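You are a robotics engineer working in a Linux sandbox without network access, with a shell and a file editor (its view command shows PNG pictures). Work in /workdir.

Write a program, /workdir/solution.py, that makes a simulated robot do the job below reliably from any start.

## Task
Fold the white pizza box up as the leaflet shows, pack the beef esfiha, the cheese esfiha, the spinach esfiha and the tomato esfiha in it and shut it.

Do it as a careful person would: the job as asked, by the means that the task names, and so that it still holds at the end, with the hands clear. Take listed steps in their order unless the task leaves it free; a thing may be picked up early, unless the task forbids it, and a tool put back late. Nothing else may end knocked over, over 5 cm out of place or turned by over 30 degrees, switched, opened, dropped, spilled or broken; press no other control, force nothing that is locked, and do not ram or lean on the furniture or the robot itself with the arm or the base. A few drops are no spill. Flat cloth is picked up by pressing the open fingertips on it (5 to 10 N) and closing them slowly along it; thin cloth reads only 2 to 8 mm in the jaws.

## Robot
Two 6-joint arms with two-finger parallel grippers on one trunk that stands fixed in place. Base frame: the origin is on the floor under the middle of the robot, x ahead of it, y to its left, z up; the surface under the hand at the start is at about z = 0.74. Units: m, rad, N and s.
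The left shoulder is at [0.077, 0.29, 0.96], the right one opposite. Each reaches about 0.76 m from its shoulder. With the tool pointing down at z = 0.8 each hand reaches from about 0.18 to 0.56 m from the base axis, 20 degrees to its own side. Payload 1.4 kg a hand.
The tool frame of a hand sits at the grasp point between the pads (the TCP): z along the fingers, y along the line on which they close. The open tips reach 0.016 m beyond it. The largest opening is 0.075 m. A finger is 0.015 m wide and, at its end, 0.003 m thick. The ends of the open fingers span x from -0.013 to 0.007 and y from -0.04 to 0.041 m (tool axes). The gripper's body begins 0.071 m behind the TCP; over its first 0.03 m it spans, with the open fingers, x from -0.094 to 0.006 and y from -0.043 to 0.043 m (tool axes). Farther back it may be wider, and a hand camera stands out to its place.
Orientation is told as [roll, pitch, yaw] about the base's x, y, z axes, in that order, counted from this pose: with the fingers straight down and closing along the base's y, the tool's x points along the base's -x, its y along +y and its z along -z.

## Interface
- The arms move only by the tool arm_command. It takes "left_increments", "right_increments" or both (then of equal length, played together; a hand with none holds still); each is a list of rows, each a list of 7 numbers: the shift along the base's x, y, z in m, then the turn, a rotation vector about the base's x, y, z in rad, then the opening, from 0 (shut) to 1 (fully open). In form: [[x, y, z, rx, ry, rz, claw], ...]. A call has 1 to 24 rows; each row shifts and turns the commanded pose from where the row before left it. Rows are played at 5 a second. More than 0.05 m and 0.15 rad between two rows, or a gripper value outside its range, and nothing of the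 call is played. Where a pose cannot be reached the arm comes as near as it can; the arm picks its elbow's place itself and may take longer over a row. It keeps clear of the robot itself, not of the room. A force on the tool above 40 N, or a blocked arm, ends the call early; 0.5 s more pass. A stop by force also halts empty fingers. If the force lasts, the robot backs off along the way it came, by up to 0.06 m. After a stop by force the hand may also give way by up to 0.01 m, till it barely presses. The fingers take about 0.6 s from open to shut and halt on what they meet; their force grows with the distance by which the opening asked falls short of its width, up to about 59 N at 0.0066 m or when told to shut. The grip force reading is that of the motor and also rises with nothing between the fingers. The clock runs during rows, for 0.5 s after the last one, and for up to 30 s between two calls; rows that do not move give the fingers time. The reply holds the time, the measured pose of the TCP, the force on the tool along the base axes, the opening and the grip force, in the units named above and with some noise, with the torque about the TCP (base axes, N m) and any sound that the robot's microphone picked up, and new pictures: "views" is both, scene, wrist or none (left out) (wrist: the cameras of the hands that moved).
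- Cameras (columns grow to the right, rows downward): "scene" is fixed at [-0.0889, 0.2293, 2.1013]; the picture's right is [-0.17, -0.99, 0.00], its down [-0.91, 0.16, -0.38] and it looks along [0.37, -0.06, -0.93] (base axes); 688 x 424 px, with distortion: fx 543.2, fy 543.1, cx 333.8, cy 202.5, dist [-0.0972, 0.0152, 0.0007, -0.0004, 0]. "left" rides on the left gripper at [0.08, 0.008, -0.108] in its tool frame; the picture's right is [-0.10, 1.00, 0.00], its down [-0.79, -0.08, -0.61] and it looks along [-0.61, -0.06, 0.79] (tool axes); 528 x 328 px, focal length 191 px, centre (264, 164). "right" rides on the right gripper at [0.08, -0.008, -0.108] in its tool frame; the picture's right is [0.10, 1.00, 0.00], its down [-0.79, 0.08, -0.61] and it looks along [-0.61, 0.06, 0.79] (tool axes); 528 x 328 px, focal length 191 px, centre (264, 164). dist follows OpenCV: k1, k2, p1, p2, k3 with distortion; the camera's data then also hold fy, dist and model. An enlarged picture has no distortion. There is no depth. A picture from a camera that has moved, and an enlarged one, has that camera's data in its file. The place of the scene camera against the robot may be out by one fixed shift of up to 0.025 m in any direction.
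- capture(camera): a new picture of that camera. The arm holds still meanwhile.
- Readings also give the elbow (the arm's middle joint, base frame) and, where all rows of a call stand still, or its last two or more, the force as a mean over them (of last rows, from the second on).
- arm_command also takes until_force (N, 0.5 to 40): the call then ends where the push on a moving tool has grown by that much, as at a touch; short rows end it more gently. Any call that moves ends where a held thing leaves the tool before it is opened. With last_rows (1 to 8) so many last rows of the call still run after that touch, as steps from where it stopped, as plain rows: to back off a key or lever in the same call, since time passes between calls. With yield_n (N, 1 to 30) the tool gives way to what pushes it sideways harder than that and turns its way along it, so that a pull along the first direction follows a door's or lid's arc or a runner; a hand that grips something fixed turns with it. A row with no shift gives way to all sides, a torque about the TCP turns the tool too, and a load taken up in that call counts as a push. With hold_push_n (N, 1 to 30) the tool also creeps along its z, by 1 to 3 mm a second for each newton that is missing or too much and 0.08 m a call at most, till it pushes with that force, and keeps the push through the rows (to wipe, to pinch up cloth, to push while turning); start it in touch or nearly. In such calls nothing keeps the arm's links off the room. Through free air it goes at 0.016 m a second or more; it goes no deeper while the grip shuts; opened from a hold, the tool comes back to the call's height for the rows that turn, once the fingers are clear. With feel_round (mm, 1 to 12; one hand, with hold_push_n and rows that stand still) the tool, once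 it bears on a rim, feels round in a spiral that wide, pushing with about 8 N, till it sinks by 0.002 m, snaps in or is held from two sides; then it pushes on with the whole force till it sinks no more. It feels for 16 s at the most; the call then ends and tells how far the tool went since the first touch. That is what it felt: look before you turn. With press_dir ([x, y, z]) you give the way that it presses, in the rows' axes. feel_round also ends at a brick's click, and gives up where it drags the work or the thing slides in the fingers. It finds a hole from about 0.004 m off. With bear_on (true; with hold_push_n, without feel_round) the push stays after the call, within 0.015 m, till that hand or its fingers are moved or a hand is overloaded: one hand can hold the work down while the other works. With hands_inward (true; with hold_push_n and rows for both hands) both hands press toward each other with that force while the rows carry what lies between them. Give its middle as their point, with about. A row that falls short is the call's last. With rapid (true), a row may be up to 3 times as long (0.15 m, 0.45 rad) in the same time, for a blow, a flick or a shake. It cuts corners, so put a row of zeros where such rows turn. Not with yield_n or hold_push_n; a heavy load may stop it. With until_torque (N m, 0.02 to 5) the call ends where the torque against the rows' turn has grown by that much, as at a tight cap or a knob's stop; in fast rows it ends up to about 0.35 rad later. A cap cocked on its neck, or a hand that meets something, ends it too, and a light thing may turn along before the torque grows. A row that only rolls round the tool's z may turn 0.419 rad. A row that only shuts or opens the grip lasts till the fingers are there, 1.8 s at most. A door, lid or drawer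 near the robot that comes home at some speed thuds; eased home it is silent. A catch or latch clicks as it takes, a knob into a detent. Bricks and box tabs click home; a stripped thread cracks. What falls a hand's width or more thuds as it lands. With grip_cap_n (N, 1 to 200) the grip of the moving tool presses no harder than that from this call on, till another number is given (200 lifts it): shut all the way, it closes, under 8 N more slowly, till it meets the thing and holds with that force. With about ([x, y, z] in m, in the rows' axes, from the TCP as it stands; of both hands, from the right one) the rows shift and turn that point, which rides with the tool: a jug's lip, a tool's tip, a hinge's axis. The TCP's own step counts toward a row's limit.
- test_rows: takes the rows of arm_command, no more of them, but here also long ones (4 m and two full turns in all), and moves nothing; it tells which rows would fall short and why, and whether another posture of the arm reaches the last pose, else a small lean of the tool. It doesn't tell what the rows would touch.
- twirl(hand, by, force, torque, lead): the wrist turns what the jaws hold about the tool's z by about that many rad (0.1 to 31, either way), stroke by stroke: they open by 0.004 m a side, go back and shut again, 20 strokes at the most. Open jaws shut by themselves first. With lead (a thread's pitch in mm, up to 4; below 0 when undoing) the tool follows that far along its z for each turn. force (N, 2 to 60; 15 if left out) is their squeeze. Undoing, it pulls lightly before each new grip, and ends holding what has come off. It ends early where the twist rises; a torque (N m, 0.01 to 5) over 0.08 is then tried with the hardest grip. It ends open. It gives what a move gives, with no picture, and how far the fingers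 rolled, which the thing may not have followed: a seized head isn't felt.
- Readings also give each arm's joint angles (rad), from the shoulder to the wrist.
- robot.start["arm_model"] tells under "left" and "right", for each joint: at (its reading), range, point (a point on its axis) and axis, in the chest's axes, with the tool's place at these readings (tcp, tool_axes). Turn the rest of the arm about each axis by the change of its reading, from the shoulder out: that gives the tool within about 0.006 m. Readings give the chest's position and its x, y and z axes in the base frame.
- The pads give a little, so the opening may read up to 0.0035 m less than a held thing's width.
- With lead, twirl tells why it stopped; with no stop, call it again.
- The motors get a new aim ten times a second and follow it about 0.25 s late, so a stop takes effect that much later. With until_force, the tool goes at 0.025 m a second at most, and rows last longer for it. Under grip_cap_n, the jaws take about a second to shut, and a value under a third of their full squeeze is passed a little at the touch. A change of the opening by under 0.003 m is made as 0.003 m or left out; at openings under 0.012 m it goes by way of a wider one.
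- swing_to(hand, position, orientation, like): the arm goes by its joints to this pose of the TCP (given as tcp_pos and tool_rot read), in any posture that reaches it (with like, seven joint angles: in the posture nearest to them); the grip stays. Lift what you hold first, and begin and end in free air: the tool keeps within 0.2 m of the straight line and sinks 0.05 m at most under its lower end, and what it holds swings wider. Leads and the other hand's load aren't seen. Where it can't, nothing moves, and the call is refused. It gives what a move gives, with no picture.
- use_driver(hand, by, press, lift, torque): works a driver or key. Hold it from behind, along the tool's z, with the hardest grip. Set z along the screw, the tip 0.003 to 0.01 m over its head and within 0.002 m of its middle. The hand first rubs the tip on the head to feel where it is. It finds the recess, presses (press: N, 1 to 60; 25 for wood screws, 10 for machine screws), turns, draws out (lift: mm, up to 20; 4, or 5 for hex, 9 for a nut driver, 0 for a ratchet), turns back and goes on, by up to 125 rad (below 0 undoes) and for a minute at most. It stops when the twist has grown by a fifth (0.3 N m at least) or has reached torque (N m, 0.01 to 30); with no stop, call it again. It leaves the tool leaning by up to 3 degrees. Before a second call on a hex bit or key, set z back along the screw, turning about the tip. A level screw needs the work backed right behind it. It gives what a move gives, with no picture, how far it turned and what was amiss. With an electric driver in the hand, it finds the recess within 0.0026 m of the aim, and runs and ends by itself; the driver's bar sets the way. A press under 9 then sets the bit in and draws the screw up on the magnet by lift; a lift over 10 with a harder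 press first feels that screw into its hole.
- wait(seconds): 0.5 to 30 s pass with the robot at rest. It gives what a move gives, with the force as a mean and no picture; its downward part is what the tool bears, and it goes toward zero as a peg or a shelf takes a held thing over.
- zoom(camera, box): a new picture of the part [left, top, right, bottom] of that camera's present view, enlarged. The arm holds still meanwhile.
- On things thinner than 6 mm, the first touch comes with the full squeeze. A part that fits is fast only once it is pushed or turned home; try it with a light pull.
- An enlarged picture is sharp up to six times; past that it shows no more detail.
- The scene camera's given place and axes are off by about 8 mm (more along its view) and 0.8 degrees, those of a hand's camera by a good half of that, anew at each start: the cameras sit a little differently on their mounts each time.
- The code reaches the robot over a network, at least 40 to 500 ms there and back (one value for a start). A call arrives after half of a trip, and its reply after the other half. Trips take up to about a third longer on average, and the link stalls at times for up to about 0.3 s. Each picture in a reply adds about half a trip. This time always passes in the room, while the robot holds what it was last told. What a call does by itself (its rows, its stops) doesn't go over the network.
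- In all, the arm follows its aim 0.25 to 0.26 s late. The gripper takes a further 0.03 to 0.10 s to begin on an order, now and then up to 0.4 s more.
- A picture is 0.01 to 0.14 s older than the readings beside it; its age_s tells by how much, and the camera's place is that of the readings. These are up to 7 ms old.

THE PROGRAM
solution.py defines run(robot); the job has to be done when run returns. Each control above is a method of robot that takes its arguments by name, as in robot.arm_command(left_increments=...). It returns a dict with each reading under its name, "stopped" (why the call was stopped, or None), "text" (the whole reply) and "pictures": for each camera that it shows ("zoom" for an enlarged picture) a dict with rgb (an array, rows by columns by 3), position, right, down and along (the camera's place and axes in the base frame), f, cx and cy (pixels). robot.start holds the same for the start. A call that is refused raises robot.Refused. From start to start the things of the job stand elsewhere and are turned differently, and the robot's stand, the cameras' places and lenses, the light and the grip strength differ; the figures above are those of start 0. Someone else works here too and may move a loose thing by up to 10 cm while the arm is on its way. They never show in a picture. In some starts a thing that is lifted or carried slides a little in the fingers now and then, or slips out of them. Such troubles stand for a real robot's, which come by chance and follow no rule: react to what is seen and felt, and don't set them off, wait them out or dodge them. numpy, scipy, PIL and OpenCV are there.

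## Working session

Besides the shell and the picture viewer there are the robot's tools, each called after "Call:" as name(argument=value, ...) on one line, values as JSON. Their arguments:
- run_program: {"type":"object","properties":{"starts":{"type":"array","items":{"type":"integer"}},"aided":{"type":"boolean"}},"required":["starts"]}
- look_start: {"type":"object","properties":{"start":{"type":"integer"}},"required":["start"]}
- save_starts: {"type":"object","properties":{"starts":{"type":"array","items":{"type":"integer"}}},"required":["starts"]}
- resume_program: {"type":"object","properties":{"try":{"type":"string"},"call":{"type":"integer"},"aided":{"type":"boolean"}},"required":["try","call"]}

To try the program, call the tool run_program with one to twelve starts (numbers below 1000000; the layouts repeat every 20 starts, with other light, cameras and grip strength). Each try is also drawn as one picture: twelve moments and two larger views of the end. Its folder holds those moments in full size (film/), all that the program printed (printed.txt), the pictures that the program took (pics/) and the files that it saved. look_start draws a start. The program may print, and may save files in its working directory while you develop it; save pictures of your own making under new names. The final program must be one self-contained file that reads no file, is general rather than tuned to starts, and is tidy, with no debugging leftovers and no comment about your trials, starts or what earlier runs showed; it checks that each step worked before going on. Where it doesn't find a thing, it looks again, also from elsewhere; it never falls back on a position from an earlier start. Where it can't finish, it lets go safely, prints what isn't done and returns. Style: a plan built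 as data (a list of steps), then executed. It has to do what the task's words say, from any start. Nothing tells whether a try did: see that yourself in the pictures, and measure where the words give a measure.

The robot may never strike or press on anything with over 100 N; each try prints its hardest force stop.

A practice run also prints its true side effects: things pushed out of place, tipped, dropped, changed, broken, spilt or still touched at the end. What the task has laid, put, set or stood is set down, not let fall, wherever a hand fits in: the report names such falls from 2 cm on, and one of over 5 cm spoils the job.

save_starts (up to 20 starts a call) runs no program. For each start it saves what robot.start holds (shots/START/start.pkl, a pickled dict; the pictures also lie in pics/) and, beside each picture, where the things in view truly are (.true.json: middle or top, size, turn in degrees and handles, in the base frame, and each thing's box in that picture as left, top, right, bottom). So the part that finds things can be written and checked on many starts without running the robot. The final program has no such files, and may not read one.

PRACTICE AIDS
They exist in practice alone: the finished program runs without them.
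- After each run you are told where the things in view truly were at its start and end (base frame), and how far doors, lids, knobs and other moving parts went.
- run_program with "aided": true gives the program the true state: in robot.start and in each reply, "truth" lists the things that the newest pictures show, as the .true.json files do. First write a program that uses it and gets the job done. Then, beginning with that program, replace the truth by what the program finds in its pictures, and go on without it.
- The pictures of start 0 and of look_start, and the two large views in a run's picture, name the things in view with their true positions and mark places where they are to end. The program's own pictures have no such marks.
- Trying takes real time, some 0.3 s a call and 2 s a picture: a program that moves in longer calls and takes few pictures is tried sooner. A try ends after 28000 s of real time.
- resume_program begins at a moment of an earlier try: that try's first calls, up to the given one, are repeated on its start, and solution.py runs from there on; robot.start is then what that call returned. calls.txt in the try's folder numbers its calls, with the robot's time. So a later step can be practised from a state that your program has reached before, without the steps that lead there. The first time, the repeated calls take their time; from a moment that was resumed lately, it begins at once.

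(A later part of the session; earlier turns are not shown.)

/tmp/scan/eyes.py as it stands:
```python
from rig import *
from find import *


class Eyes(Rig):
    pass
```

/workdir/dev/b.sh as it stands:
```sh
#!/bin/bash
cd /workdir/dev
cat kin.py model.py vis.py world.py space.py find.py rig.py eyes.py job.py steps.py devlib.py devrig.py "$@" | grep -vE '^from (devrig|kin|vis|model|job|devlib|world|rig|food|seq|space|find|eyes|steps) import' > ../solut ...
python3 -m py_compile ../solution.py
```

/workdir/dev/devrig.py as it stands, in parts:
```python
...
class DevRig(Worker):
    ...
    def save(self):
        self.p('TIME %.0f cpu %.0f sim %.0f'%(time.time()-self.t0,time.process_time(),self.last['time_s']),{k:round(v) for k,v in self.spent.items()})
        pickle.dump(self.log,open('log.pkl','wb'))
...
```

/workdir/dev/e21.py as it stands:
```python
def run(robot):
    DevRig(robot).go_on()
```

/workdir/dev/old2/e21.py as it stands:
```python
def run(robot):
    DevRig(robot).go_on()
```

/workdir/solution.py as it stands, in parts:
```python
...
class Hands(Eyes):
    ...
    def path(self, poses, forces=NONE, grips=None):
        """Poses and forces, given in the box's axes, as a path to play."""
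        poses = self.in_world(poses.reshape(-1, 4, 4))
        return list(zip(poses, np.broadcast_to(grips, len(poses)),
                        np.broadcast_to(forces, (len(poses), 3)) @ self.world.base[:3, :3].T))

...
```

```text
truly, parts that move: white pizza box left side turns from 90 (shut) to 0 (open) degrees: 0 at the start, 0 to 145.6 on the way, 89.5 at the end; white pizza box left back ear turns from 90 (shut) to 0 (open) degrees: 0 at the start, -26.3 to 163.3 on the way, 89.5 at the end; white pizza box left front ear turns from 90 (shut) to 0 (open) degrees: -0 at the start, -26.4 to 157.3 on the way, 89.6 at the end; white pizza box back wall turns from 90 (shut) to 0 (open) degrees: -0 at the start, -0.8 to 90.5 on the way, 88.5 at the end; white pizza box front wall turns from 90 (shut) to 0 (open) degrees: -0 at the start, -0.6 to 90.6 on the way, 89.5 at the end; white pizza box inner wall turns from 90 (shut) to 0 (open) degrees: 0 at the start, 0 to 109.9 on the way, 99.7 at the end; white pizza box wall top turns from 90 (shut) to 0 (open) degrees: -0 at the start, -0.3 to 97.4 on the way, 79.3 at the end; white pizza box left lid wing turns from 90 (shut) to 0 (open) degrees: 0 at the start, 0 to 156.6 on the way, 87.8 at the end
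While trying to roll the front wall over the ears: the edge slipped off the finger.
The box is folded, packed and shut.

start 327: the program ran to its end; ended at 1351 s after 713 calls; force stops 0; side effects: none; picture: runs/093_start327/film.png
truly, at the start (base frame, m): white pizza box middle [0.377, 0.209, 0.741], turned -1.0 degrees; beef esfiha middle [0.501, -0.133, 0.752], turned 68.0 degrees; white pizza box inside top [0.377, 0.211, 0.743], turned -1.0 degrees; cheese esfiha middle [0.417, -0.159, 0.752], turned 138.0 degrees; spinach esfiha middle [0.376, -0.081, 0.752], turned -152.0 degrees; tomato esfiha middle [0.291, -0.107, 0.752], turned -82.0 degrees; white pizza box front wall middle [0.375, 0.088, 0.741], turned to -0.0 degrees (shut 90.0, open 0.0); esfiha tray middle [0.396, -0.12, 0.744], turned 68.0 degrees; white pizza box wall top middle [0.374, 0.061, 0.741], turned to -0.0 degrees (shut 90.0, open 0.0); white pizza box left side middle [0.261, 0.211, 0.741], turned to 0.0 degrees (shut 90.0, open 0.0); white pizza box left front ear middle [0.259, 0.089, 0.741], turned to -0.0 degrees (shut 90.0, open 0.0); white pizza box inner wall middle [0.374, 0.034, 0.741], turned to 0.0 degrees (shut 90.0, open 0.0); white pizza box right side middle [0.493, 0.207, 0.741], turned to 0.0 degrees (shut 90.0, open 0.0); white pizza box right front ear middle [0.49, 0.085, 0.741], turned to -0.0 degrees (shut 90.0, open 0.0); white pizza box back wall middle [0.379, 0.33, 0.741], turned to -0.0 degrees (shut 90.0, open 0.0); white pizza box left back ear middle [0.264, 0.332, 0.741], turned to 0.0 degrees (shut 90.0, open 0.0)
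truly, at the end (base frame, m): white pizza box middle [0.378, 0.074, 0.741], turned -2.0 degrees; beef esfiha middle [0.423, 0.116, 0.751], turned 107.0 degrees; white pizza box inside top [0.378, 0.076, 0.743], turned -2.0 degrees; cheese esfiha middle [0.425, 0.031, 0.751], turned 178.0 degrees; spinach esfiha middle [0.332, 0.118, 0.751], turned -142.0 degrees; tomato esfiha middle [0.338, 0.029, 0.751], turned -72.0 degrees; white pizza box lid flap middle [0.383, 0.27, 0.955], turned to 68.2 degrees (shut 90.0, open 0.0); white pizza box right lid wing middle [0.469, 0.226, 0.869], turned to 91.4 degrees (shut 90.0, open 0.0); white pizza box lid middle [0.383, 0.244, 0.858], turned to 20.4 degrees (shut 90.0, open 0.0); white pizza box left lid wing middle [0.29, 0.232, 0.869], turned to 74.2 degrees (shut 90.0, open 0.0); white pizza box back wall middle [0.381, 0.188, 0.758], turned to 44.3 degrees (shut 90.0, open 0.0); white pizza box right back ear middle [0.446, 0.165, 0.766], turned to 89.8 degrees (shut 90.0, open 0.0); white pizza box left back ear middle [0.315, 0.168, 0.766], turned to 91.5 degrees (shut 90.0, open 0.0); sweet carousel leaflet middle [0.692, 0.52, 0.873], turned 90.0 degrees; white pizza box right side middle [0.47, 0.071, 0.766], turned to 88.7 degrees (shut 90.0, open 0.0); esfiha tray middle [0.397, -0.147, 0.744], turned 76.0 degrees
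truly, parts that move: white pizza box front wall turns from 90 (shut) to 0 (open) degrees: -0 at the start, -3 to 90.6 on the way, 89.5 at the end; white pizza box wall top turns from 90 (shut) to 0 (open) degrees: -0 at the start, -0.4 to 97.5 on the way, 78.3 at the end; white pizza box left side turns from 90 (shut) to 0 (open) degrees: 0 at the start, 0 to 147.8 on the way, 88.5 at the end; white pizza box left front ear turns from 90 (shut) to 0 (open) degrees: -0 at the start, -32.8 to 159.5 on the way, 89.9 at the end; white pizza box inner wall turns from 90 (shut) to 0 (open) degrees: 0 at the start, 0 to 109.3 on the way, 100.7 at the end; white pizza box right side turns from 90 (shut) to 0 (open) degrees: 0 at the start, 0 to 146.8 on the way, 88.7 at the end; white pizza box right front ear turns from 90 (shut) to 0 (open) degrees: -0 at the start, -28.1 to 155.7 on the way, 89.6 at the end; white pizza box back wall turns from 90 (shut) to 0 (open) degrees: -0 at the start, -2 to 91.4 on the way, 44.3 at the end
While trying to shut the lid: the box is not where it was.
While trying to shut the lid: the box is not where it was.
While trying to shut the lid: the box is not where it was.
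While trying to shut the lid: the box is not where it was.
Stopped: the box is not to be seen. Not done: shut the lid; press the lid down

start 330: the program ran to its end; ended at 1378 s after 696 calls; force stops 0; side effects: none; picture: runs/093_start330/film.png
truly, at the start (base frame, m): white pizza box middle [0.51, 0.199, 0.741], turned 18.0 degrees; beef esfiha middle [0.468, -0.176, 0.752], turned -85.0 degrees; white pizza box inside top [0.51, 0.201, 0.743], turned 18.0 degrees; cheese esfiha middle [0.531, -0.115, 0.752], turned -15.0 degrees; spinach esfiha middle [0.604, -0.165, 0.752], turned 55.0 degrees; tomato esfiha middle [0.667, -0.104, 0.752], turned 125.0 degrees; white pizza box left side middle [0.4, 0.164, 0.741], turned to 0.0 degrees (shut 90.0, open 0.0); white pizza box left front ear middle [0.438, 0.047, 0.741], turned to -0.0 degrees (shut 90.0, open 0.0); white pizza box left back ear middle [0.364, 0.278, 0.741], turned to 0.0 degrees (shut 90.0, open 0.0); white pizza box front wall middle [0.547, 0.084, 0.741], turned to -0.0 degrees (shut 90.0, open 0.0); white pizza box back wall middle [0.473, 0.314, 0.741], turned to -0.0 degrees (shut 90.0, open 0.0); white pizza box wall top middle [0.556, 0.058, 0.741], turned to -0.0 degrees (shut 90.0, open 0.0); white pizza box left lid wing middle [0.336, 0.395, 0.741], turned to 0.0 degrees (shut 90.0, open 0.0); white pizza box inner wall middle [0.564, 0.033, 0.741], turned to 0.0 degrees (shut 90.0, open 0.0); white pizza box lid middle [0.438, 0.424, 0.741], turned to 0.0 degrees (shut 90.0, open 0.0); white pizza box right side middle [0.62, 0.235, 0.741], turned to 0.0 degrees (shut 90.0, open 0.0)
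truly, at the end (base frame, m): white pizza box middle [0.412, 0.062, 0.741], turned -4.0 degrees; white pizza box left lid wing middle [0.327, 0.072, 0.769], turned to 93.8 degrees (shut 90.0, open 0.0); white pizza box back wall middle [0.419, 0.159, 0.766], turned to 87.6 degrees (shut 90.0, open 0.0); white pizza box left side middle [0.32, 0.068, 0.766], turned to 89.5 degrees (shut 90.0, open 0.0); white pizza box lid middle [0.412, 0.069, 0.788], turned to 93.5 degrees (shut 90.0, open 0.0); white pizza box right back ear middle [0.483, 0.149, 0.766], turned to 90.6 degrees (shut 90.0, open 0.0); white pizza box wall top middle [0.405, -0.032, 0.79], turned to 81.5 degrees (shut 90.0, open 0.0); white pizza box right lid wing middle [0.497, 0.059, 0.769], turned to 95.9 degrees (shut 90.0, open 0.0); white pizza box inner wall middle [0.405, -0.028, 0.767], turned to 97.6 degrees (shut 90.0, open 0.0); white pizza box right side middle [0.503, 0.055, 0.766], turned to 89.5 degrees (shut 90.0, open 0.0); white pizza box front wall middle [0.405, -0.035, 0.766], turned to 89.5 degrees (shut 90.0, open 0.0); white pizza box right front ear middle [0.467, -0.036, 0.766], turned to 89.6 degrees (shut 90.0, open 0.0)
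truly, parts that move: white pizza box left side turns from 90 (shut) to 0 (open) degrees: 0 at the start, 0 to 146.1 on the way, 89.5 at the end; white pizza box left front ear turns from 90 (shut) to 0 (open) degrees: -0 at the start, -27.7 to 160.8 on the way, 89.6 at the end; white pizza box left back ear turns from 90 (shut) to 0 (open) degrees: 0 at the start, -27.6 to 163.3 on the way, 89.5 at the end; white pizza box front wall turns from 90 (shut) to 0 (open) degrees: -0 at the start, -6.8 to 90.7 on the way, 89.5 at the end; white pizza box back wall turns from 90 (shut) to 0 (open) degrees: -0 at the start, -1.9 to 90.5 on the way, 87.6 at the end; white pizza box wall top turns from 90 (shut) to 0 (open) degrees: -0 at the start, -0.3 to 97.8 on the way, 81.5 at the end; white pizza box left lid wing turns from 90 (shut) to 0 (open) degrees: 0 at the start, 0 to 168.3 on the way, 93.8 at the end; white pizza box inner wall turns from 90 (shut) to 0 (open) degrees: 0 at the start, 0 to 109.8 on the way, 97.6 at the end
The box is folded, packed and shut.

start 332: the program ran to its end; ended at 1251 s after 633 calls; force stops 0; side effects: none; picture: runs/093_start332/film.png
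truly, at the start (base frame, m): white pizza box middle [0.468, 0.239, 0.741], turned 16.0 degrees; beef esfiha middle [0.407, -0.183, 0.752], turned -84.0 degrees; white pizza box inside top [0.467, 0.241, 0.743], turned 16.0 degrees; cheese esfiha middle [0.469, -0.12, 0.752], turned -14.0 degrees; spinach esfiha middle [0.542, -0.169, 0.752], turned 56.0 degrees; tomato esfiha middle [0.604, -0.106, 0.752], turned 126.0 degrees; white pizza box left side middle [0.356, 0.207, 0.741], turned to 0.0 degrees (shut 90.0, open 0.0); white pizza box left front ear middle [0.39, 0.09, 0.741], turned to -0.0 degrees (shut 90.0, open 0.0); white pizza box left back ear middle [0.324, 0.323, 0.741], turned to 0.0 degrees (shut 90.0, open 0.0); white pizza box front wall middle [0.5, 0.123, 0.741], turned to -0.0 degrees (shut 90.0, open 0.0); white pizza box wall top middle [0.508, 0.096, 0.741], turned to -0.0 degrees (shut 90.0, open 0.0); white pizza box inner wall middle [0.515, 0.07, 0.741], turned to 0.0 degrees (shut 90.0, open 0.0); white pizza box back wall middle [0.435, 0.355, 0.741], turned to -0.0 degrees (shut 90.0, open 0.0); white pizza box left lid wing middle [0.301, 0.441, 0.741], turned to 0.0 degrees (shut 90.0, open 0.0); white pizza box right side middle [0.579, 0.27, 0.741], turned to 0.0 degrees (shut 90.0, open 0.0); white pizza box right front ear middle [0.612, 0.152, 0.741], turned to -0.0 degrees (shut 90.0, open 0.0)
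truly, at the end (base frame, m): white pizza box middle [0.362, 0.1, 0.741], turned 0.0 degrees; white pizza box inside top [0.362, 0.102, 0.743], turned 0.0 degrees; white pizza box left back ear middle [0.297, 0.193, 0.766], turned to 90.2 degrees (shut 90.0, open 0.0); white pizza box back wall middle [0.362, 0.197, 0.766], turned to 88.5 degrees (shut 90.0, open 0.0); white pizza box left lid wing middle [0.275, 0.104, 0.767], turned to 90.7 degrees (shut 90.0, open 0.0); white pizza box left side middle [0.27, 0.1, 0.766], turned to 89.5 degrees (shut 90.0, open 0.0); white pizza box lid middle [0.362, 0.106, 0.786], turned to 93.5 degrees (shut 90.0, open 0.0); white pizza box right back ear middle [0.427, 0.192, 0.766], turned to 91.1 degrees (shut 90.0, open 0.0); white pizza box right lid wing middle [0.448, 0.103, 0.767], turned to 92.5 degrees (shut 90.0, open 0.0); white pizza box wall top middle [0.361, 0.006, 0.79], turned to 79.5 degrees (shut 90.0, open 0.0); white pizza box right side middle [0.453, 0.099, 0.766], turned to 89.5 degrees (shut 90.0, open 0.0); white pizza box inner wall middle [0.361, 0.01, 0.767], turned to 99.5 degrees (shut 90.0, open 0.0); white pizza box front wall middle [0.361, 0.003, 0.766], turned to 89.5 degrees (shut 90.0, open 0.0); white pizza box right front ear middle [0.424, 0.006, 0.766], turned to 89.6 degrees (shut 90.0, open 0.0); esfiha tray middle [0.505, -0.144, 0.744], turned -84.0 degrees
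truly, parts that move: white pizza box left side turns from 90 (shut) to 0 (open) degrees: 0 at the start, 0 to 146.9 on the way, 89.5 at the end; white pizza box left front ear turns from 90 (shut) to 0 (open) degrees: -0 at the start, -28.3 to 157.2 on the way, 89.6 at the end; white pizza box left back ear turns from 90 (shut) to 0 (open) degrees: 0 at the start, -28.3 to 162.7 on the way, 90.2 at the end; white pizza box front wall turns from 90 (shut) to 0 (open) degrees: -0 at the start, -2 to 90.7 on the way, 89.5 at the end; white pizza box wall top turns from 90 (shut) to 0 (open) degrees: -0 at the start, -0.4 to 97.6 on the way, 79.5 at the end; white pizza box inner wall turns from 90 (shut) to 0 (open) degrees: 0 at the start, 0 to 108.3 on the way, 99.5 at the end; white pizza box back wall turns from 90 (shut) to 0 (open) degrees: -0 at the start, -0.3 to 90.5 on the way, 88.5 at the end; white pizza box left lid wing turns from 90 (shut) to 0 (open) degrees: 0 at the start, 0 to 163.9 on the way, 90.7 at the end
While trying to raise the near side wall: no clear way for the hands.
While trying to raise the near side wall: no clear way for the hands.
The box is folded, packed and shut.

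start 333: the program ran to its end; ended at 1186 s after 636 calls; force stops 0; side effects: none; picture: runs/093_start333/film.png
truly, at the start (base frame, m): white pizza box middle [0.343, 0.181, 0.741], turned 19.0 degrees; beef esfiha middle [0.271, -0.254, 0.752], turned -74.0 degrees; white pizza box inside top [0.343, 0.183, 0.743], turned 19.0 degrees; cheese esfiha middle [0.32, -0.181, 0.752], turned -4.0 degrees; spinach esfiha middle [0.401, -0.215, 0.752], turned 66.0 degrees; tomato esfiha middle [0.451, -0.143, 0.752], turned 136.0 degrees; esfiha tray middle [0.361, -0.198, 0.744], turned -74.0 degrees; white pizza box front wall middle [0.382, 0.067, 0.741], turned to -0.0 degrees (shut 90.0, open 0.0); white pizza box left front ear middle [0.273, 0.028, 0.741], turned to -0.0 degrees (shut 90.0, open 0.0); white pizza box wall top middle [0.391, 0.041, 0.741], turned to -0.0 degrees (shut 90.0, open 0.0); white pizza box inner wall middle [0.4, 0.016, 0.741], turned to 0.0 degrees (shut 90.0, open 0.0); white pizza box left side middle [0.234, 0.144, 0.741], turned to 0.0 degrees (shut 90.0, open 0.0); white pizza box right front ear middle [0.492, 0.103, 0.741], turned to -0.0 degrees (shut 90.0, open 0.0); white pizza box right side middle [0.453, 0.219, 0.741], turned to 0.0 degrees (shut 90.0, open 0.0); white pizza box left back ear middle [0.195, 0.258, 0.741], turned to 0.0 degrees (shut 90.0, open 0.0); white pizza box back wall middle [0.304, 0.296, 0.741], turned to -0.0 degrees (shut 90.0, open 0.0)
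truly, at the end (base frame, m): white pizza box middle [0.357, 0.103, 0.741], turned 1.0 degrees; white pizza box inside top [0.357, 0.105, 0.743], turned 1.0 degrees; white pizza box left back ear middle [0.291, 0.196, 0.766], turned to 89.4 degrees (shut 90.0, open 0.0); white pizza box back wall middle [0.355, 0.201, 0.766], turned to 88.1 degrees (shut 90.0, open 0.0); white pizza box left lid wing middle [0.27, 0.106, 0.767], turned to 89.5 degrees (shut 90.0, open 0.0); white pizza box left side middle [0.265, 0.102, 0.766], turned to 89.5 degrees (shut 90.0, open 0.0); white pizza box lid middle [0.357, 0.11, 0.786], turned to 93.9 degrees (shut 90.0, open 0.0); white pizza box right back ear middle [0.42, 0.197, 0.766], turned to 90.5 degrees (shut 90.0, open 0.0); white pizza box wall top middle [0.358, 0.01, 0.79], turned to 79.7 degrees (shut 90.0, open 0.0); white pizza box right lid wing middle [0.443, 0.109, 0.767], turned to 92.4 degrees (shut 90.0, open 0.0); white pizza box inner wall middle [0.358, 0.014, 0.767], turned to 99.3 degrees (shut 90.0, open 0.0); white pizza box right side middle [0.448, 0.105, 0.766], turned to 89.6 degrees (shut 90.0, open 0.0); white pizza box front wall middle [0.358, 0.007, 0.766], turned to 89.5 degrees (shut 90.0, open 0.0); esfiha tray middle [0.361, -0.198, 0.744], turned -74.0 degrees; white pizza box right front ear middle [0.42, 0.011, 0.766], turned to 89.6 degrees (shut 90.0, open 0.0)
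truly, parts that move: white pizza box front wall turns from 90 (shut) to 0 (open) degrees: -0 at the start, -1.5 to 90.6 on the way, 89.5 at the end; white pizza box left front ear turns from 90 (shut) to 0 (open) degrees: -0 at the start, -37.8 to 163.6 on the way, 89.6 at the end; white pizza box wall top turns from 90 (shut) to 0 (open) degrees: -0 at the start, -0.5 to 97.3 on the way, 79.7 at the end; white pizza box inner wall turns from 90 (shut) to 0 (open) degrees: 0 at the start, 0 to 109.2 on the way, 99.3 at the end; white pizza box left side turns from 90 (shut) to 0 (open) degrees: 0 at the start, 0 to 149 on the way, 89.5 at the end; white pizza box right front ear turns from 90 (shut) to 0 (open) degrees: -0 at the start, -29.1 to 156.9 on the way, 89.6 at the end; white pizza box right side turns from 90 (shut) to 0 (open) degrees: 0 at the start, 0 to 147 on the way, 89.6 at the end; white pizza box left back ear turns from 90 (shut) to 0 (open) degrees: 0 at the start, -37.8 to 162.8 on the way, 89.4 at the end
The box is folded, packed and shut.

start 334: the program ran to its end; ended at 1178 s after 630 calls; force stops 0; side effects: none; picture: runs/093_start334/film.png
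truly, at the start (base frame, m): white pizza box middle [0.42, 0.145, 0.741], turned -15.0 degrees; beef esfiha middle [0.377, -0.262, 0.752], turned -71.0 degrees; white pizza box inside top [0.421, 0.147, 0.743], turned -15.0 degrees; cheese esfiha middle [0.423, -0.187, 0.752], turned -1.0 degrees; spinach esfiha middle [0.506, -0.217, 0.752], turned 69.0 degrees; tomato esfiha middle [0.552, -0.142, 0.752], turned 139.0 degrees; white pizza box left front ear middle [0.276, 0.058, 0.741], turned to -0.0 degrees (shut 90.0, open 0.0); white pizza box left side middle [0.309, 0.176, 0.741], turned to 0.0 degrees (shut 90.0, open 0.0); white pizza box front wall middle [0.388, 0.029, 0.741], turned to -0.0 degrees (shut 90.0, open 0.0); white pizza box wall top middle [0.381, 0.003, 0.741], turned to -0.0 degrees (shut 90.0, open 0.0); white pizza box inner wall middle [0.374, -0.023, 0.741], turned to 0.0 degrees (shut 90.0, open 0.0); esfiha tray middle [0.465, -0.202, 0.744], turned -71.0 degrees; white pizza box left back ear middle [0.341, 0.292, 0.741], turned to 0.0 degrees (shut 90.0, open 0.0); white pizza box right front ear middle [0.499, -0.003, 0.741], turned to -0.0 degrees (shut 90.0, open 0.0); white pizza box back wall middle [0.452, 0.262, 0.741], turned to -0.0 degrees (shut 90.0, open 0.0); white pizza box right side middle [0.532, 0.115, 0.741], turned to 0.0 degrees (shut 90.0, open 0.0)
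truly, at the end (base frame, m): white pizza box middle [0.374, 0.056, 0.741], turned -9.0 degrees; white pizza box inside top [0.374, 0.058, 0.743], turned -9.0 degrees; white pizza box left lid wing middle [0.288, 0.073, 0.767], turned to 88.8 degrees (shut 90.0, open 0.0); white pizza box left side middle [0.283, 0.07, 0.766], turned to 89.5 degrees (shut 90.0, open 0.0); white pizza box back wall middle [0.388, 0.152, 0.766], turned to 88.8 degrees (shut 90.0, open 0.0); white pizza box lid middle [0.375, 0.062, 0.786], turned to 93.3 degrees (shut 90.0, open 0.0); white pizza box right back ear middle [0.452, 0.138, 0.766], turned to 91.4 degrees (shut 90.0, open 0.0); white pizza box wall top middle [0.36, -0.036, 0.79], turned to 79.1 degrees (shut 90.0, open 0.0); white pizza box left front ear middle [0.298, -0.027, 0.766], turned to 89.6 degrees (shut 90.0, open 0.0); white pizza box right lid wing middle [0.459, 0.047, 0.767], turned to 94.5 degrees (shut 90.0, open 0.0); white pizza box inner wall middle [0.36, -0.032, 0.767], turned to 99.9 degrees (shut 90.0, open 0.0); white pizza box right side middle [0.464, 0.042, 0.766], turned to 89.5 degrees (shut 90.0, open 0.0); white pizza box front wall middle [0.359, -0.039, 0.766], turned to 89.5 degrees (shut 90.0, open 0.0); white pizza box right front ear middle [0.421, -0.045, 0.766], turned to 89.6 degrees (shut 90.0, open 0.0); esfiha tray middle [0.465, -0.202, 0.744], turned -71.0 degrees
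truly, parts that move: white pizza box left front ear turns from 90 (shut) to 0 (open) degrees: -0 at the start, -27.9 to 159.1 on the way, 89.6 at the end; white pizza box left side turns from 90 (shut) to 0 (open) degrees: 0 at the start, 0 to 146.4 on the way, 89.5 at the end; white pizza box front wall turns from 90 (shut) to 0 (open) degrees: -0 at the start, -2.4 to 90.8 on the way, 89.5 at the end; white pizza box wall top turns from 90 (shut) to 0 (open) degrees: -0 at the start, -0.5 to 97.5 on the way, 79.1 at the end; white pizza box inner wall turns from 90 (shut) to 0 (open) degrees: 0 at the start, 0 to 108.3 on the way, 99.9 at the end; white pizza box left back ear turns from 90 (shut) to 0 (open) degrees: 0 at the start, -27.9 to 162.7 on the way, 89.5 at the end; white pizza box right front ear turns from 90 (shut) to 0 (open) degrees: -0 at the start, -26.2 to 155.2 on the way, 89.6 at the end; white pizza box back wall turns from 90 (shut) to 0 (open) degrees: -0 at the start, -1.9 to 90.5 on the way, 88.8 at the end
The box is folded, packed and shut.

start 337: the program ran to its end; ended at 1294 s after 628 calls; force stops 0; side effects: none; picture: runs/093_start337/film.png
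truly, at the start (base frame, m): white pizza box middle [0.381, 0.153, 0.741], turned 14.0 degrees; beef esfiha middle [0.253, -0.211, 0.752], turned -97.0 degrees; white pizza box inside top [0.381, 0.155, 0.743], turned 14.0 degrees; cheese esfiha middle [0.327, -0.163, 0.752], turned -27.0 degrees; spinach esfiha middle [0.388, -0.227, 0.752], turned 43.0 degrees; tomato esfiha middle [0.462, -0.179, 0.752], turned 113.0 degrees; esfiha tray middle [0.358, -0.195, 0.744], turned -97.0 degrees; white pizza box left side middle [0.269, 0.125, 0.741], turned to 0.0 degrees (shut 90.0, open 0.0); white pizza box left front ear middle [0.299, 0.007, 0.741], turned to -0.0 degrees (shut 90.0, open 0.0); white pizza box front wall middle [0.41, 0.036, 0.741], turned to -0.0 degrees (shut 90.0, open 0.0); white pizza box wall top middle [0.417, 0.009, 0.741], turned to -0.0 degrees (shut 90.0, open 0.0); white pizza box left back ear middle [0.24, 0.242, 0.741], turned to 0.0 degrees (shut 90.0, open 0.0); white pizza box back wall middle [0.352, 0.27, 0.741], turned to -0.0 degrees (shut 90.0, open 0.0); white pizza box inner wall middle [0.424, -0.017, 0.741], turned to 0.0 degrees (shut 90.0, open 0.0); white pizza box right side middle [0.494, 0.181, 0.741], turned to 0.0 degrees (shut 90.0, open 0.0); white pizza box right front ear middle [0.523, 0.062, 0.741], turned to -0.0 degrees (shut 90.0, open 0.0)
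truly, at the end (base frame, m): white pizza box middle [0.369, 0.103, 0.741], turned 13.0 degrees; white pizza box inside top [0.368, 0.105, 0.743], turned 13.0 degrees; white pizza box left back ear middle [0.284, 0.178, 0.766], turned to 91.9 degrees (shut 90.0, open 0.0); white pizza box back wall middle [0.346, 0.197, 0.766], turned to 89.2 degrees (shut 90.0, open 0.0); white pizza box left lid wing middle [0.283, 0.086, 0.767], turned to 87.8 degrees (shut 90.0, open 0.0); white pizza box left side middle [0.279, 0.082, 0.766], turned to 89.5 degrees (shut 90.0, open 0.0); white pizza box lid middle [0.367, 0.109, 0.786], turned to 92.9 degrees (shut 90.0, open 0.0); white pizza box right back ear middle [0.41, 0.208, 0.766], turned to 91.8 degrees (shut 90.0, open 0.0); white pizza box right lid wing middle [0.452, 0.126, 0.767], turned to 92.9 degrees (shut 90.0, open 0.0); white pizza box wall top middle [0.39, 0.012, 0.79], turned to 79.0 degrees (shut 90.0, open 0.0); white pizza box right side middle [0.458, 0.124, 0.766], turned to 89.5 degrees (shut 90.0, open 0.0); esfiha tray middle [0.358, -0.195, 0.744], turned -97.0 degrees; white pizza box lid flap middle [0.389, 0.02, 0.763], turned to 87.2 degrees (shut 90.0, open 0.0); white pizza box inner wall middle [0.39, 0.016, 0.767], turned to 100.0 degrees (shut 90.0, open 0.0); white pizza box front wall middle [0.391, 0.009, 0.766], turned to 89.5 degrees (shut 90.0, open 0.0); white pizza box right front ear middle [0.451, 0.027, 0.766], turned to 89.6 degrees (shut 90.0, open 0.0)
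truly, parts that move: white pizza box left side turns from 90 (shut) to 0 (open) degrees: 0 at the start, 0 to 146.5 on the way, 89.5 at the end; white pizza box left front ear turns from 90 (shut) to 0 (open) degrees: -0 at the start, -27.9 to 163.5 on the way, 89.6 at the end; white pizza box front wall turns from 90 (shut) to 0 (open) degrees: -0 at the start, -0.1 to 90.8 on the way, 89.5 at the end; white pizza box wall top turns from 90 (shut) to 0 (open) degrees: -0 at the start, -0.3 to 97.8 on the way, 79 at the end; white pizza box left back ear turns from 90 (shut) to 0 (open) degrees: 0 at the start, -27.9 to 162.3 on the way, 91.9 at the end; white pizza box back wall turns from 90 (shut) to 0 (open) degrees: -0 at the start, -2.7 to 90.5 on the way, 89.2 at the end; white pizza box inner wall turns from 90 (shut) to 0 (open) degrees: 0 at the start, 0 to 109.8 on the way, 100 at the end; white pizza box right side turns from 90 (shut) to 0 (open) degrees: 0 at the start, 0 to 146.7 on the way, 89.5 at the end
The box is folded, packed and shut.

start 341: the program ran to its end; ended at 1297 s after 656 calls; force stops 0; side effects: none; picture: runs/093_start341/film.png
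truly, at the start (base frame, m): white pizza box middle [0.283, 0.128, 0.741], turned 0.0 degrees; beef esfiha middle [0.278, -0.182, 0.752], turned -150.0 degrees; white pizza box inside top [0.283, 0.129, 0.743], turned 0.0 degrees; cheese esfiha middle [0.36, -0.213, 0.752], turned -80.0 degrees; spinach esfiha middle [0.345, -0.3, 0.752], turned -10.0 degrees; tomato esfiha middle [0.427, -0.331, 0.752], turned 60.0 degrees; white pizza box front wall middle [0.283, 0.007, 0.741], turned to -0.0 degrees (shut 90.0, open 0.0); white pizza box wall top middle [0.282, -0.021, 0.741], turned to -0.0 degrees (shut 90.0, open 0.0); white pizza box inner wall middle [0.282, -0.048, 0.741], turned to 0.0 degrees (shut 90.0, open 0.0); white pizza box left front ear middle [0.167, 0.006, 0.741], turned to -0.0 degrees (shut 90.0, open 0.0); white pizza box right front ear middle [0.398, 0.005, 0.741], turned to -0.0 degrees (shut 90.0, open 0.0); white pizza box left side middle [0.167, 0.128, 0.741], turned to 0.0 degrees (shut 90.0, open 0.0); white pizza box right side middle [0.399, 0.127, 0.741], turned to 0.0 degrees (shut 90.0, open 0.0); esfiha tray middle [0.353, -0.256, 0.744], turned -150.0 degrees; white pizza box back wall middle [0.284, 0.248, 0.741], turned to -0.0 degrees (shut 90.0, open 0.0); white pizza box left back ear middle [0.168, 0.248, 0.741], turned to 0.0 degrees (shut 90.0, open 0.0)
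truly, at the end (base frame, m): white pizza box middle [0.388, 0.04, 0.741], turned 5.0 degrees; white pizza box inside top [0.388, 0.042, 0.743], turned 5.0 degrees; white pizza box left back ear middle [0.316, 0.128, 0.766], turned to 89.4 degrees (shut 90.0, open 0.0); white pizza box back wall middle [0.38, 0.137, 0.766], turned to 88.1 degrees (shut 90.0, open 0.0); white pizza box left lid wing middle [0.301, 0.037, 0.767], turned to 88.8 degrees (shut 90.0, open 0.0); white pizza box left side middle [0.297, 0.033, 0.766], turned to 89.5 degrees (shut 90.0, open 0.0); white pizza box lid middle [0.388, 0.047, 0.786], turned to 93.9 degrees (shut 90.0, open 0.0); white pizza box right back ear middle [0.445, 0.139, 0.766], turned to 90.3 degrees (shut 90.0, open 0.0); esfiha tray middle [0.353, -0.257, 0.744], turned -150.0 degrees; white pizza box wall top middle [0.396, -0.053, 0.79], turned to 80.4 degrees (shut 90.0, open 0.0); white pizza box right side middle [0.48, 0.048, 0.766], turned to 89.5 degrees (shut 90.0, open 0.0); white pizza box lid flap middle [0.396, -0.045, 0.763], turned to 85.9 degrees (shut 90.0, open 0.0); white pizza box inner wall middle [0.396, -0.049, 0.767], turned to 98.7 degrees (shut 90.0, open 0.0); white pizza box front wall middle [0.396, -0.056, 0.766], turned to 89.5 degrees (shut 90.0, open 0.0); white pizza box right front ear middle [0.458, -0.048, 0.766], turned to 89.6 degrees (shut 90.0, open 0.0)
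truly, parts that move: white pizza box front wall turns from 90 (shut) to 0 (open) degrees: -0 at the start, -0.1 to 90.6 on the way, 89.5 at the end; white pizza box wall top turns from 90 (shut) to 0 (open) degrees: -0 at the start, -0.3 to 97.2 on the way, 80.4 at the end; white pizza box inner wall turns from 90 (shut) to 0 (open) degrees: 0 at the start, 0 to 109.4 on the way, 98.7 at the end; white pizza box left front ear turns from 90 (shut) to 0 (open) degrees: -0 at the start, -27.9 to 157.7 on the way, 89.6 at the end; white pizza box right front ear turns from 90 (shut) to 0 (open) degrees: -0 at the start, -26.6 to 157.3 on the way, 89.6 at the end; white pizza box left side turns from 90 (shut) to 0 (open) degrees: 0 at the start, 0 to 146.4 on the way, 89.5 at the end; white pizza box right side turns from 90 (shut) to 0 (open) degrees: 0 at the start, 0 to 145.7 on the way, 89.5 at the end; white pizza box back wall turns from 90 (shut) to 0 (open) degrees: -0 at the start, -1.9 to 90.5 on the way, 88.1 at the end
The box is folded, packed and shut.

start 342: the program ran to its end; ended at 1180 s after 621 calls; force stops 0; side effects: none; picture: runs/093_start342/film.png
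truly, at the start (base frame, m): white pizza box middle [0.276, 0.16, 0.741], turned 9.0 degrees; beef esfiha middle [0.431, -0.145, 0.752], turned 109.0 degrees; white pizza box inside top [0.276, 0.161, 0.743], turned 9.0 degrees; cheese esfiha middle [0.385, -0.22, 0.752], turned 179.0 degrees; spinach esfiha middle [0.302, -0.19, 0.752], turned -111.0 degrees; tomato esfiha middle [0.256, -0.265, 0.752], turned -41.0 degrees; white pizza box wall top middle [0.3, 0.014, 0.741], turned to -0.0 degrees (shut 90.0, open 0.0); white pizza box front wall middle [0.296, 0.041, 0.741], turned to -0.0 degrees (shut 90.0, open 0.0); white pizza box inner wall middle [0.305, -0.013, 0.741], turned to 0.0 degrees (shut 90.0, open 0.0); white pizza box left front ear middle [0.182, 0.02, 0.741], turned to -0.0 degrees (shut 90.0, open 0.0); white pizza box right front ear middle [0.41, 0.058, 0.741], turned to -0.0 degrees (shut 90.0, open 0.0); white pizza box left side middle [0.162, 0.141, 0.741], turned to 0.0 degrees (shut 90.0, open 0.0); esfiha tray middle [0.344, -0.205, 0.744], turned 109.0 degrees; white pizza box right side middle [0.39, 0.179, 0.741], turned to 0.0 degrees (shut 90.0, open 0.0); white pizza box back wall middle [0.256, 0.279, 0.741], turned to -0.0 degrees (shut 90.0, open 0.0); white pizza box right back ear middle [0.37, 0.297, 0.741], turned to 0.0 degrees (shut 90.0, open 0.0)
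truly, at the end (base frame, m): white pizza box middle [0.358, 0.056, 0.741], turned -8.0 degrees; white pizza box inside top [0.358, 0.058, 0.743], turned -8.0 degrees; white pizza box left lid wing middle [0.272, 0.071, 0.767], turned to 90.1 degrees (shut 90.0, open 0.0); white pizza box back wall middle [0.371, 0.152, 0.766], turned to 88.4 degrees (shut 90.0, open 0.0); white pizza box left side middle [0.267, 0.068, 0.766], turned to 89.5 degrees (shut 90.0, open 0.0); white pizza box lid middle [0.359, 0.062, 0.786], turned to 93.6 degrees (shut 90.0, open 0.0); white pizza box right back ear middle [0.434, 0.14, 0.766], turned to 90.6 degrees (shut 90.0, open 0.0); white pizza box wall top middle [0.346, -0.037, 0.79], turned to 81.0 degrees (shut 90.0, open 0.0); white pizza box inner wall middle [0.346, -0.033, 0.767], turned to 98.1 degrees (shut 90.0, open 0.0); white pizza box right side middle [0.449, 0.044, 0.766], turned to 89.5 degrees (shut 90.0, open 0.0); white pizza box front wall middle [0.345, -0.04, 0.766], turned to 89.5 degrees (shut 90.0, open 0.0); esfiha tray middle [0.343, -0.205, 0.744], turned 109.0 degrees; white pizza box right front ear middle [0.408, -0.045, 0.766], turned to 89.6 degrees (shut 90.0, open 0.0); pizza box leaflet middle [0.646, -0.038, 0.873], turned -92.0 degrees
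truly, parts that move: white pizza box wall top turns from 90 (shut) to 0 (open) degrees: -0 at the start, -0.2 to 97.8 on the way, 81 at the end; white pizza box front wall turns from 90 (shut) to 0 (open) degrees: -0 at the start, -3.1 to 90.6 on the way, 89.5 at the end; white pizza box inner wall turns from 90 (shut) to 0 (open) degrees: 0 at the start, 0 to 109.3 on the way, 98.1 at the end; white pizza box left front ear turns from 90 (shut) to 0 (open) degrees: -0 at the start, -31.4 to 159.6 on the way, 89.6 at the end; white pizza box right front ear turns from 90 (shut) to 0 (open) degrees: -0 at the start, -27.9 to 153.1 on the way, 89.6 at the end; white pizza box left side turns from 90 (shut) to 0 (open) degrees: 0 at the start, 0 to 147.5 on the way, 89.5 at the end; white pizza box right side turns from 90 (shut) to 0 (open) degrees: 0 at the start, 0 to 146.7 on the way, 89.5 at the end; white pizza box back wall turns from 90 (shut) to 0 (open) degrees: -0 at the start, -1.1 to 90.5 on the way, 88.4 at the end
The box is folded, packed and shut.

start 343: the program ran to its end; ended at 1317 s after 683 calls; force stops 0; side effects: none; picture: runs/093_start343/film.png
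truly, at the start (base frame, m): white pizza box middle [0.475, 0.131, 0.741], turned -1.0 degrees; beef esfiha middle [0.599, -0.154, 0.752], turned 107.0 degrees; white pizza box inside top [0.475, 0.133, 0.743], turned -1.0 degrees; cheese esfiha middle [0.55, -0.227, 0.752], turned 177.0 degrees; spinach esfiha middle [0.469, -0.193, 0.752], turned -113.0 degrees; tomato esfiha middle [0.42, -0.266, 0.752], turned -43.0 degrees; white pizza box left side middle [0.359, 0.133, 0.741], turned to 0.0 degrees (shut 90.0, open 0.0); white pizza box left front ear middle [0.357, 0.011, 0.741], turned to -0.0 degrees (shut 90.0, open 0.0); white pizza box left back ear middle [0.362, 0.254, 0.741], turned to 0.0 degrees (shut 90.0, open 0.0); white pizza box front wall middle [0.472, 0.01, 0.741], turned to -0.0 degrees (shut 90.0, open 0.0); white pizza box wall top middle [0.472, -0.017, 0.741], turned to -0.0 degrees (shut 90.0, open 0.0); white pizza box inner wall middle [0.471, -0.044, 0.741], turned to 0.0 degrees (shut 90.0, open 0.0); white pizza box back wall middle [0.478, 0.252, 0.741], turned to -0.0 degrees (shut 90.0, open 0.0); white pizza box left lid wing middle [0.374, 0.373, 0.741], turned to 0.0 degrees (shut 90.0, open 0.0); white pizza box right side middle [0.591, 0.128, 0.741], turned to 0.0 degrees (shut 90.0, open 0.0); white pizza box right front ear middle [0.588, 0.006, 0.741], turned to -0.0 degrees (shut 90.0, open 0.0)
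truly, at the end (base frame, m): white pizza box middle [0.362, 0.09, 0.741], turned -2.0 degrees; white pizza box inside top [0.362, 0.092, 0.743], turned -2.0 degrees; white pizza box back wall middle [0.366, 0.187, 0.766], turned to 89.6 degrees (shut 90.0, open 0.0); white pizza box left lid wing middle [0.276, 0.097, 0.767], turned to 92.4 degrees (shut 90.0, open 0.0); white pizza box left side middle [0.27, 0.094, 0.766], turned to 89.4 degrees (shut 90.0, open 0.0); white pizza box lid middle [0.362, 0.095, 0.786], turned to 92.5 degrees (shut 90.0, open 0.0); white pizza box right back ear middle [0.43, 0.179, 0.766], turned to 92.2 degrees (shut 90.0, open 0.0); white pizza box right lid wing middle [0.448, 0.089, 0.767], turned to 93.2 degrees (shut 90.0, open 0.0); white pizza box wall top middle [0.358, -0.003, 0.79], turned to 80.9 degrees (shut 90.0, open 0.0); white pizza box right side middle [0.453, 0.086, 0.766], turned to 89.5 degrees (shut 90.0, open 0.0); white pizza box inner wall middle [0.358, 0.001, 0.767], turned to 98.1 degrees (shut 90.0, open 0.0); white pizza box front wall middle [0.358, -0.007, 0.766], turned to 89.5 degrees (shut 90.0, open 0.0); white pizza box right front ear middle [0.42, -0.006, 0.766], turned to 89.6 degrees (shut 90.0, open 0.0); esfiha tray middle [0.51, -0.21, 0.744], turned 107.0 degrees
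truly, parts that move: white pizza box left side turns from 90 (shut) to 0 (open) degrees: 0 at the start, 0 to 146.8 on the way, 89.4 at the end; white pizza box left front ear turns from 90 (shut) to 0 (open) degrees: -0 at the start, -28.2 to 157 on the way, 89.6 at the end; white pizza box left back ear turns from 90 (shut) to 0 (open) degrees: 0 at the start, -28.1 to 163.4 on the way, 89.6 at the end; white pizza box front wall turns from 90 (shut) to 0 (open) degrees: -0 at the start, -1.2 to 90.6 on the way, 89.5 at the end; white pizza box wall top turns from 90 (shut) to 0 (open) degrees: -0 at the start, -0.4 to 97.4 on the way, 80.9 at the end; white pizza box inner wall turns from 90 (shut) to 0 (open) degrees: 0 at the start, 0 to 109.9 on the way, 98.1 at the end; white pizza box back wall turns from 90 (shut) to 0 (open) degrees: -0 at the start, -0.4 to 90.5 on the way, 89.6 at the end; white pizza box left lid wing turns from 90 (shut) to 0 (open) degrees: 0 at the start, 0 to 166.9 on the way, 92.4 at the end
While trying to fold in the flap: the card is not between the fingers.
The box is folded, packed and shut.
```

```bash
cd /workdir; cp solution.py dev/final_093.py
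ls runs/093_start327/pics/*.png | wc -l; ls runs/093_start327/pics/*.png | tail -24 | xargs -n1 basename | tr '\n' ' '; python3 - <<'E'
from PIL import Image, ImageDraw
import glob,os
fs=sorted(glob.glob("/workdir/runs/093_start327/pics/*.png"))[-24:]
M=Image.new("RGB",(1584,984))
for i,f in enumerate(fs):
    im=Image.open(f).convert("RGB").resize((264,164)); ImageDraw.Draw(im).text((2,2),os.path.basename(f),fill=(255,255,0)); M.paste(im,(264*(i%6),164*(i//6)))
M.crop((0,0,1584,656)).save("/tmp/a.png")
E
```

```text
107
628_left.png 633_right.png 641_right.png 649_left.png 654_left.png 659_right.png 664_left.png 668_right.png 677_right.png 685_left.png 689_right.png 693_right.png 701_right.png 710_left.png 714_left.png 718_left.png 722_right.png 731_left.png 736_right.png 744_right.png 752_left.png 757_left.png 765_left.png 769_left.png 
```

View /tmp/a.png

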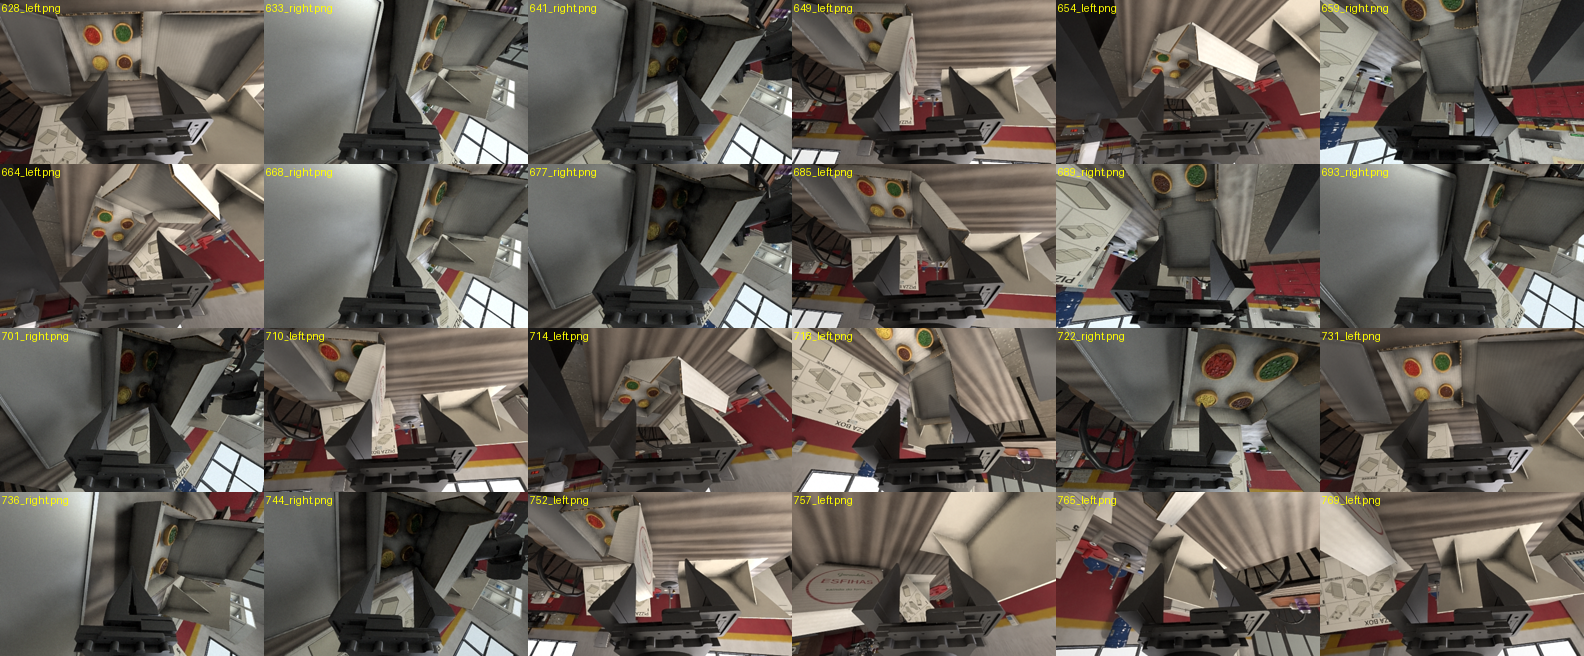

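```bash
cd /workdir/dev; ./b.sh e21.py; cat eyes.py | grep -v "self.trace" | cut -c1-200 | awk '/def see\(|def locate|def survey/{p=1} /def learn_arm|def find_/{p=0} p' | head -75
```

```text
    def locate(self, view, places, guesses=()):
        """Fits the box where it is believed to be, failing that at other places, then with other guesses at its folds.
        Gives the fit, or None."""
        W = self.world
        best = W.fit(view, 2)
        if best.share < .72:
            _, pts, along, free = rim_points(W.base, W.angles, view.prior[:3, 3])
            view.T, before = view.prior, W.P.copy()
            starts = best_places(view, places, apply(inv(W.base), pts), along @ W.base[:3, :3], free, .016, 5)
            W.doubt(.015, 4)
            elsewhere = max((W.fit(view, 1, T) for T in starts), key=lambda fit: fit.score)
            if elsewhere.score > best.score + 6:
                best = elsewhere
            else:
                W.P = before
        for guess in guesses:
            if best.share < .72:
                fit = W.fit(view, int(best.share < .66), best.base, {**best.angles, **guess})
                best = fit if fit.score > best.score + 2 else best
        best = best.among([{k: W.angles[k] for guess in guesses for k in guess}, *guesses])
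        if best.share > .5 and best.score > 10:
            W.accept(best)
            return best
        return None

    def nearby(self):
        """Poses to which someone may have moved the box."""
        shifts = grid(*[np.arange(-.12, .121, .012)] * 2, np.arange(-32, 33, 4))
        return self.world.base @ pose(spin(UP, shifts[:, 2]), shifts * (1, 1, 0))

    def survey(self, guesses=(), first=0):
        """Sees where the box stands and, looking on till a view decides it, which guess at some folds is right.
        The lid's height is seen aslant."""
        W, folds, found = self.world, {k for guess in guesses for k in guess}, False
        W.doubt(.004, 1.2)
        for k, (h, distance, yaw) in enumerate(BOX_LOOKS[first:] + BOX_LOOKS[:first]):
            at = card_cloud(W.base, W.angles, set(PANELS) - folds if folds and k + first else ()).mean(0) * (1, 1, 0) + UP * TABLE
            at, slant = (apply(W.base, vec(0, .12, .06)), 24) if 'back' in folds else (at, 0)
            with suppress(Trouble):
                view = self.look_from(h, at, distance, yaw, slant)
                if fit := self.locate(view, self.nearby(), guesses):
                    found = True
                    self.food_in(view)
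                    if fit.lead > 3:
                        return
                    W.doubt(**dict.fromkeys(folds, (None, 7)))
        if not found:
            raise Trouble('the box is not to be seen')

    def see(self, h):
        """Checks from close by that the box is where it was, and sets the hand right against it."""
        W = self.world
        W.doubt(.001, .2)
        fit = W.fit(self.picture(h), 1)
        if fit.share < .4:
            raise Trouble('the box is not where it was')
        W.accept(fit)
```

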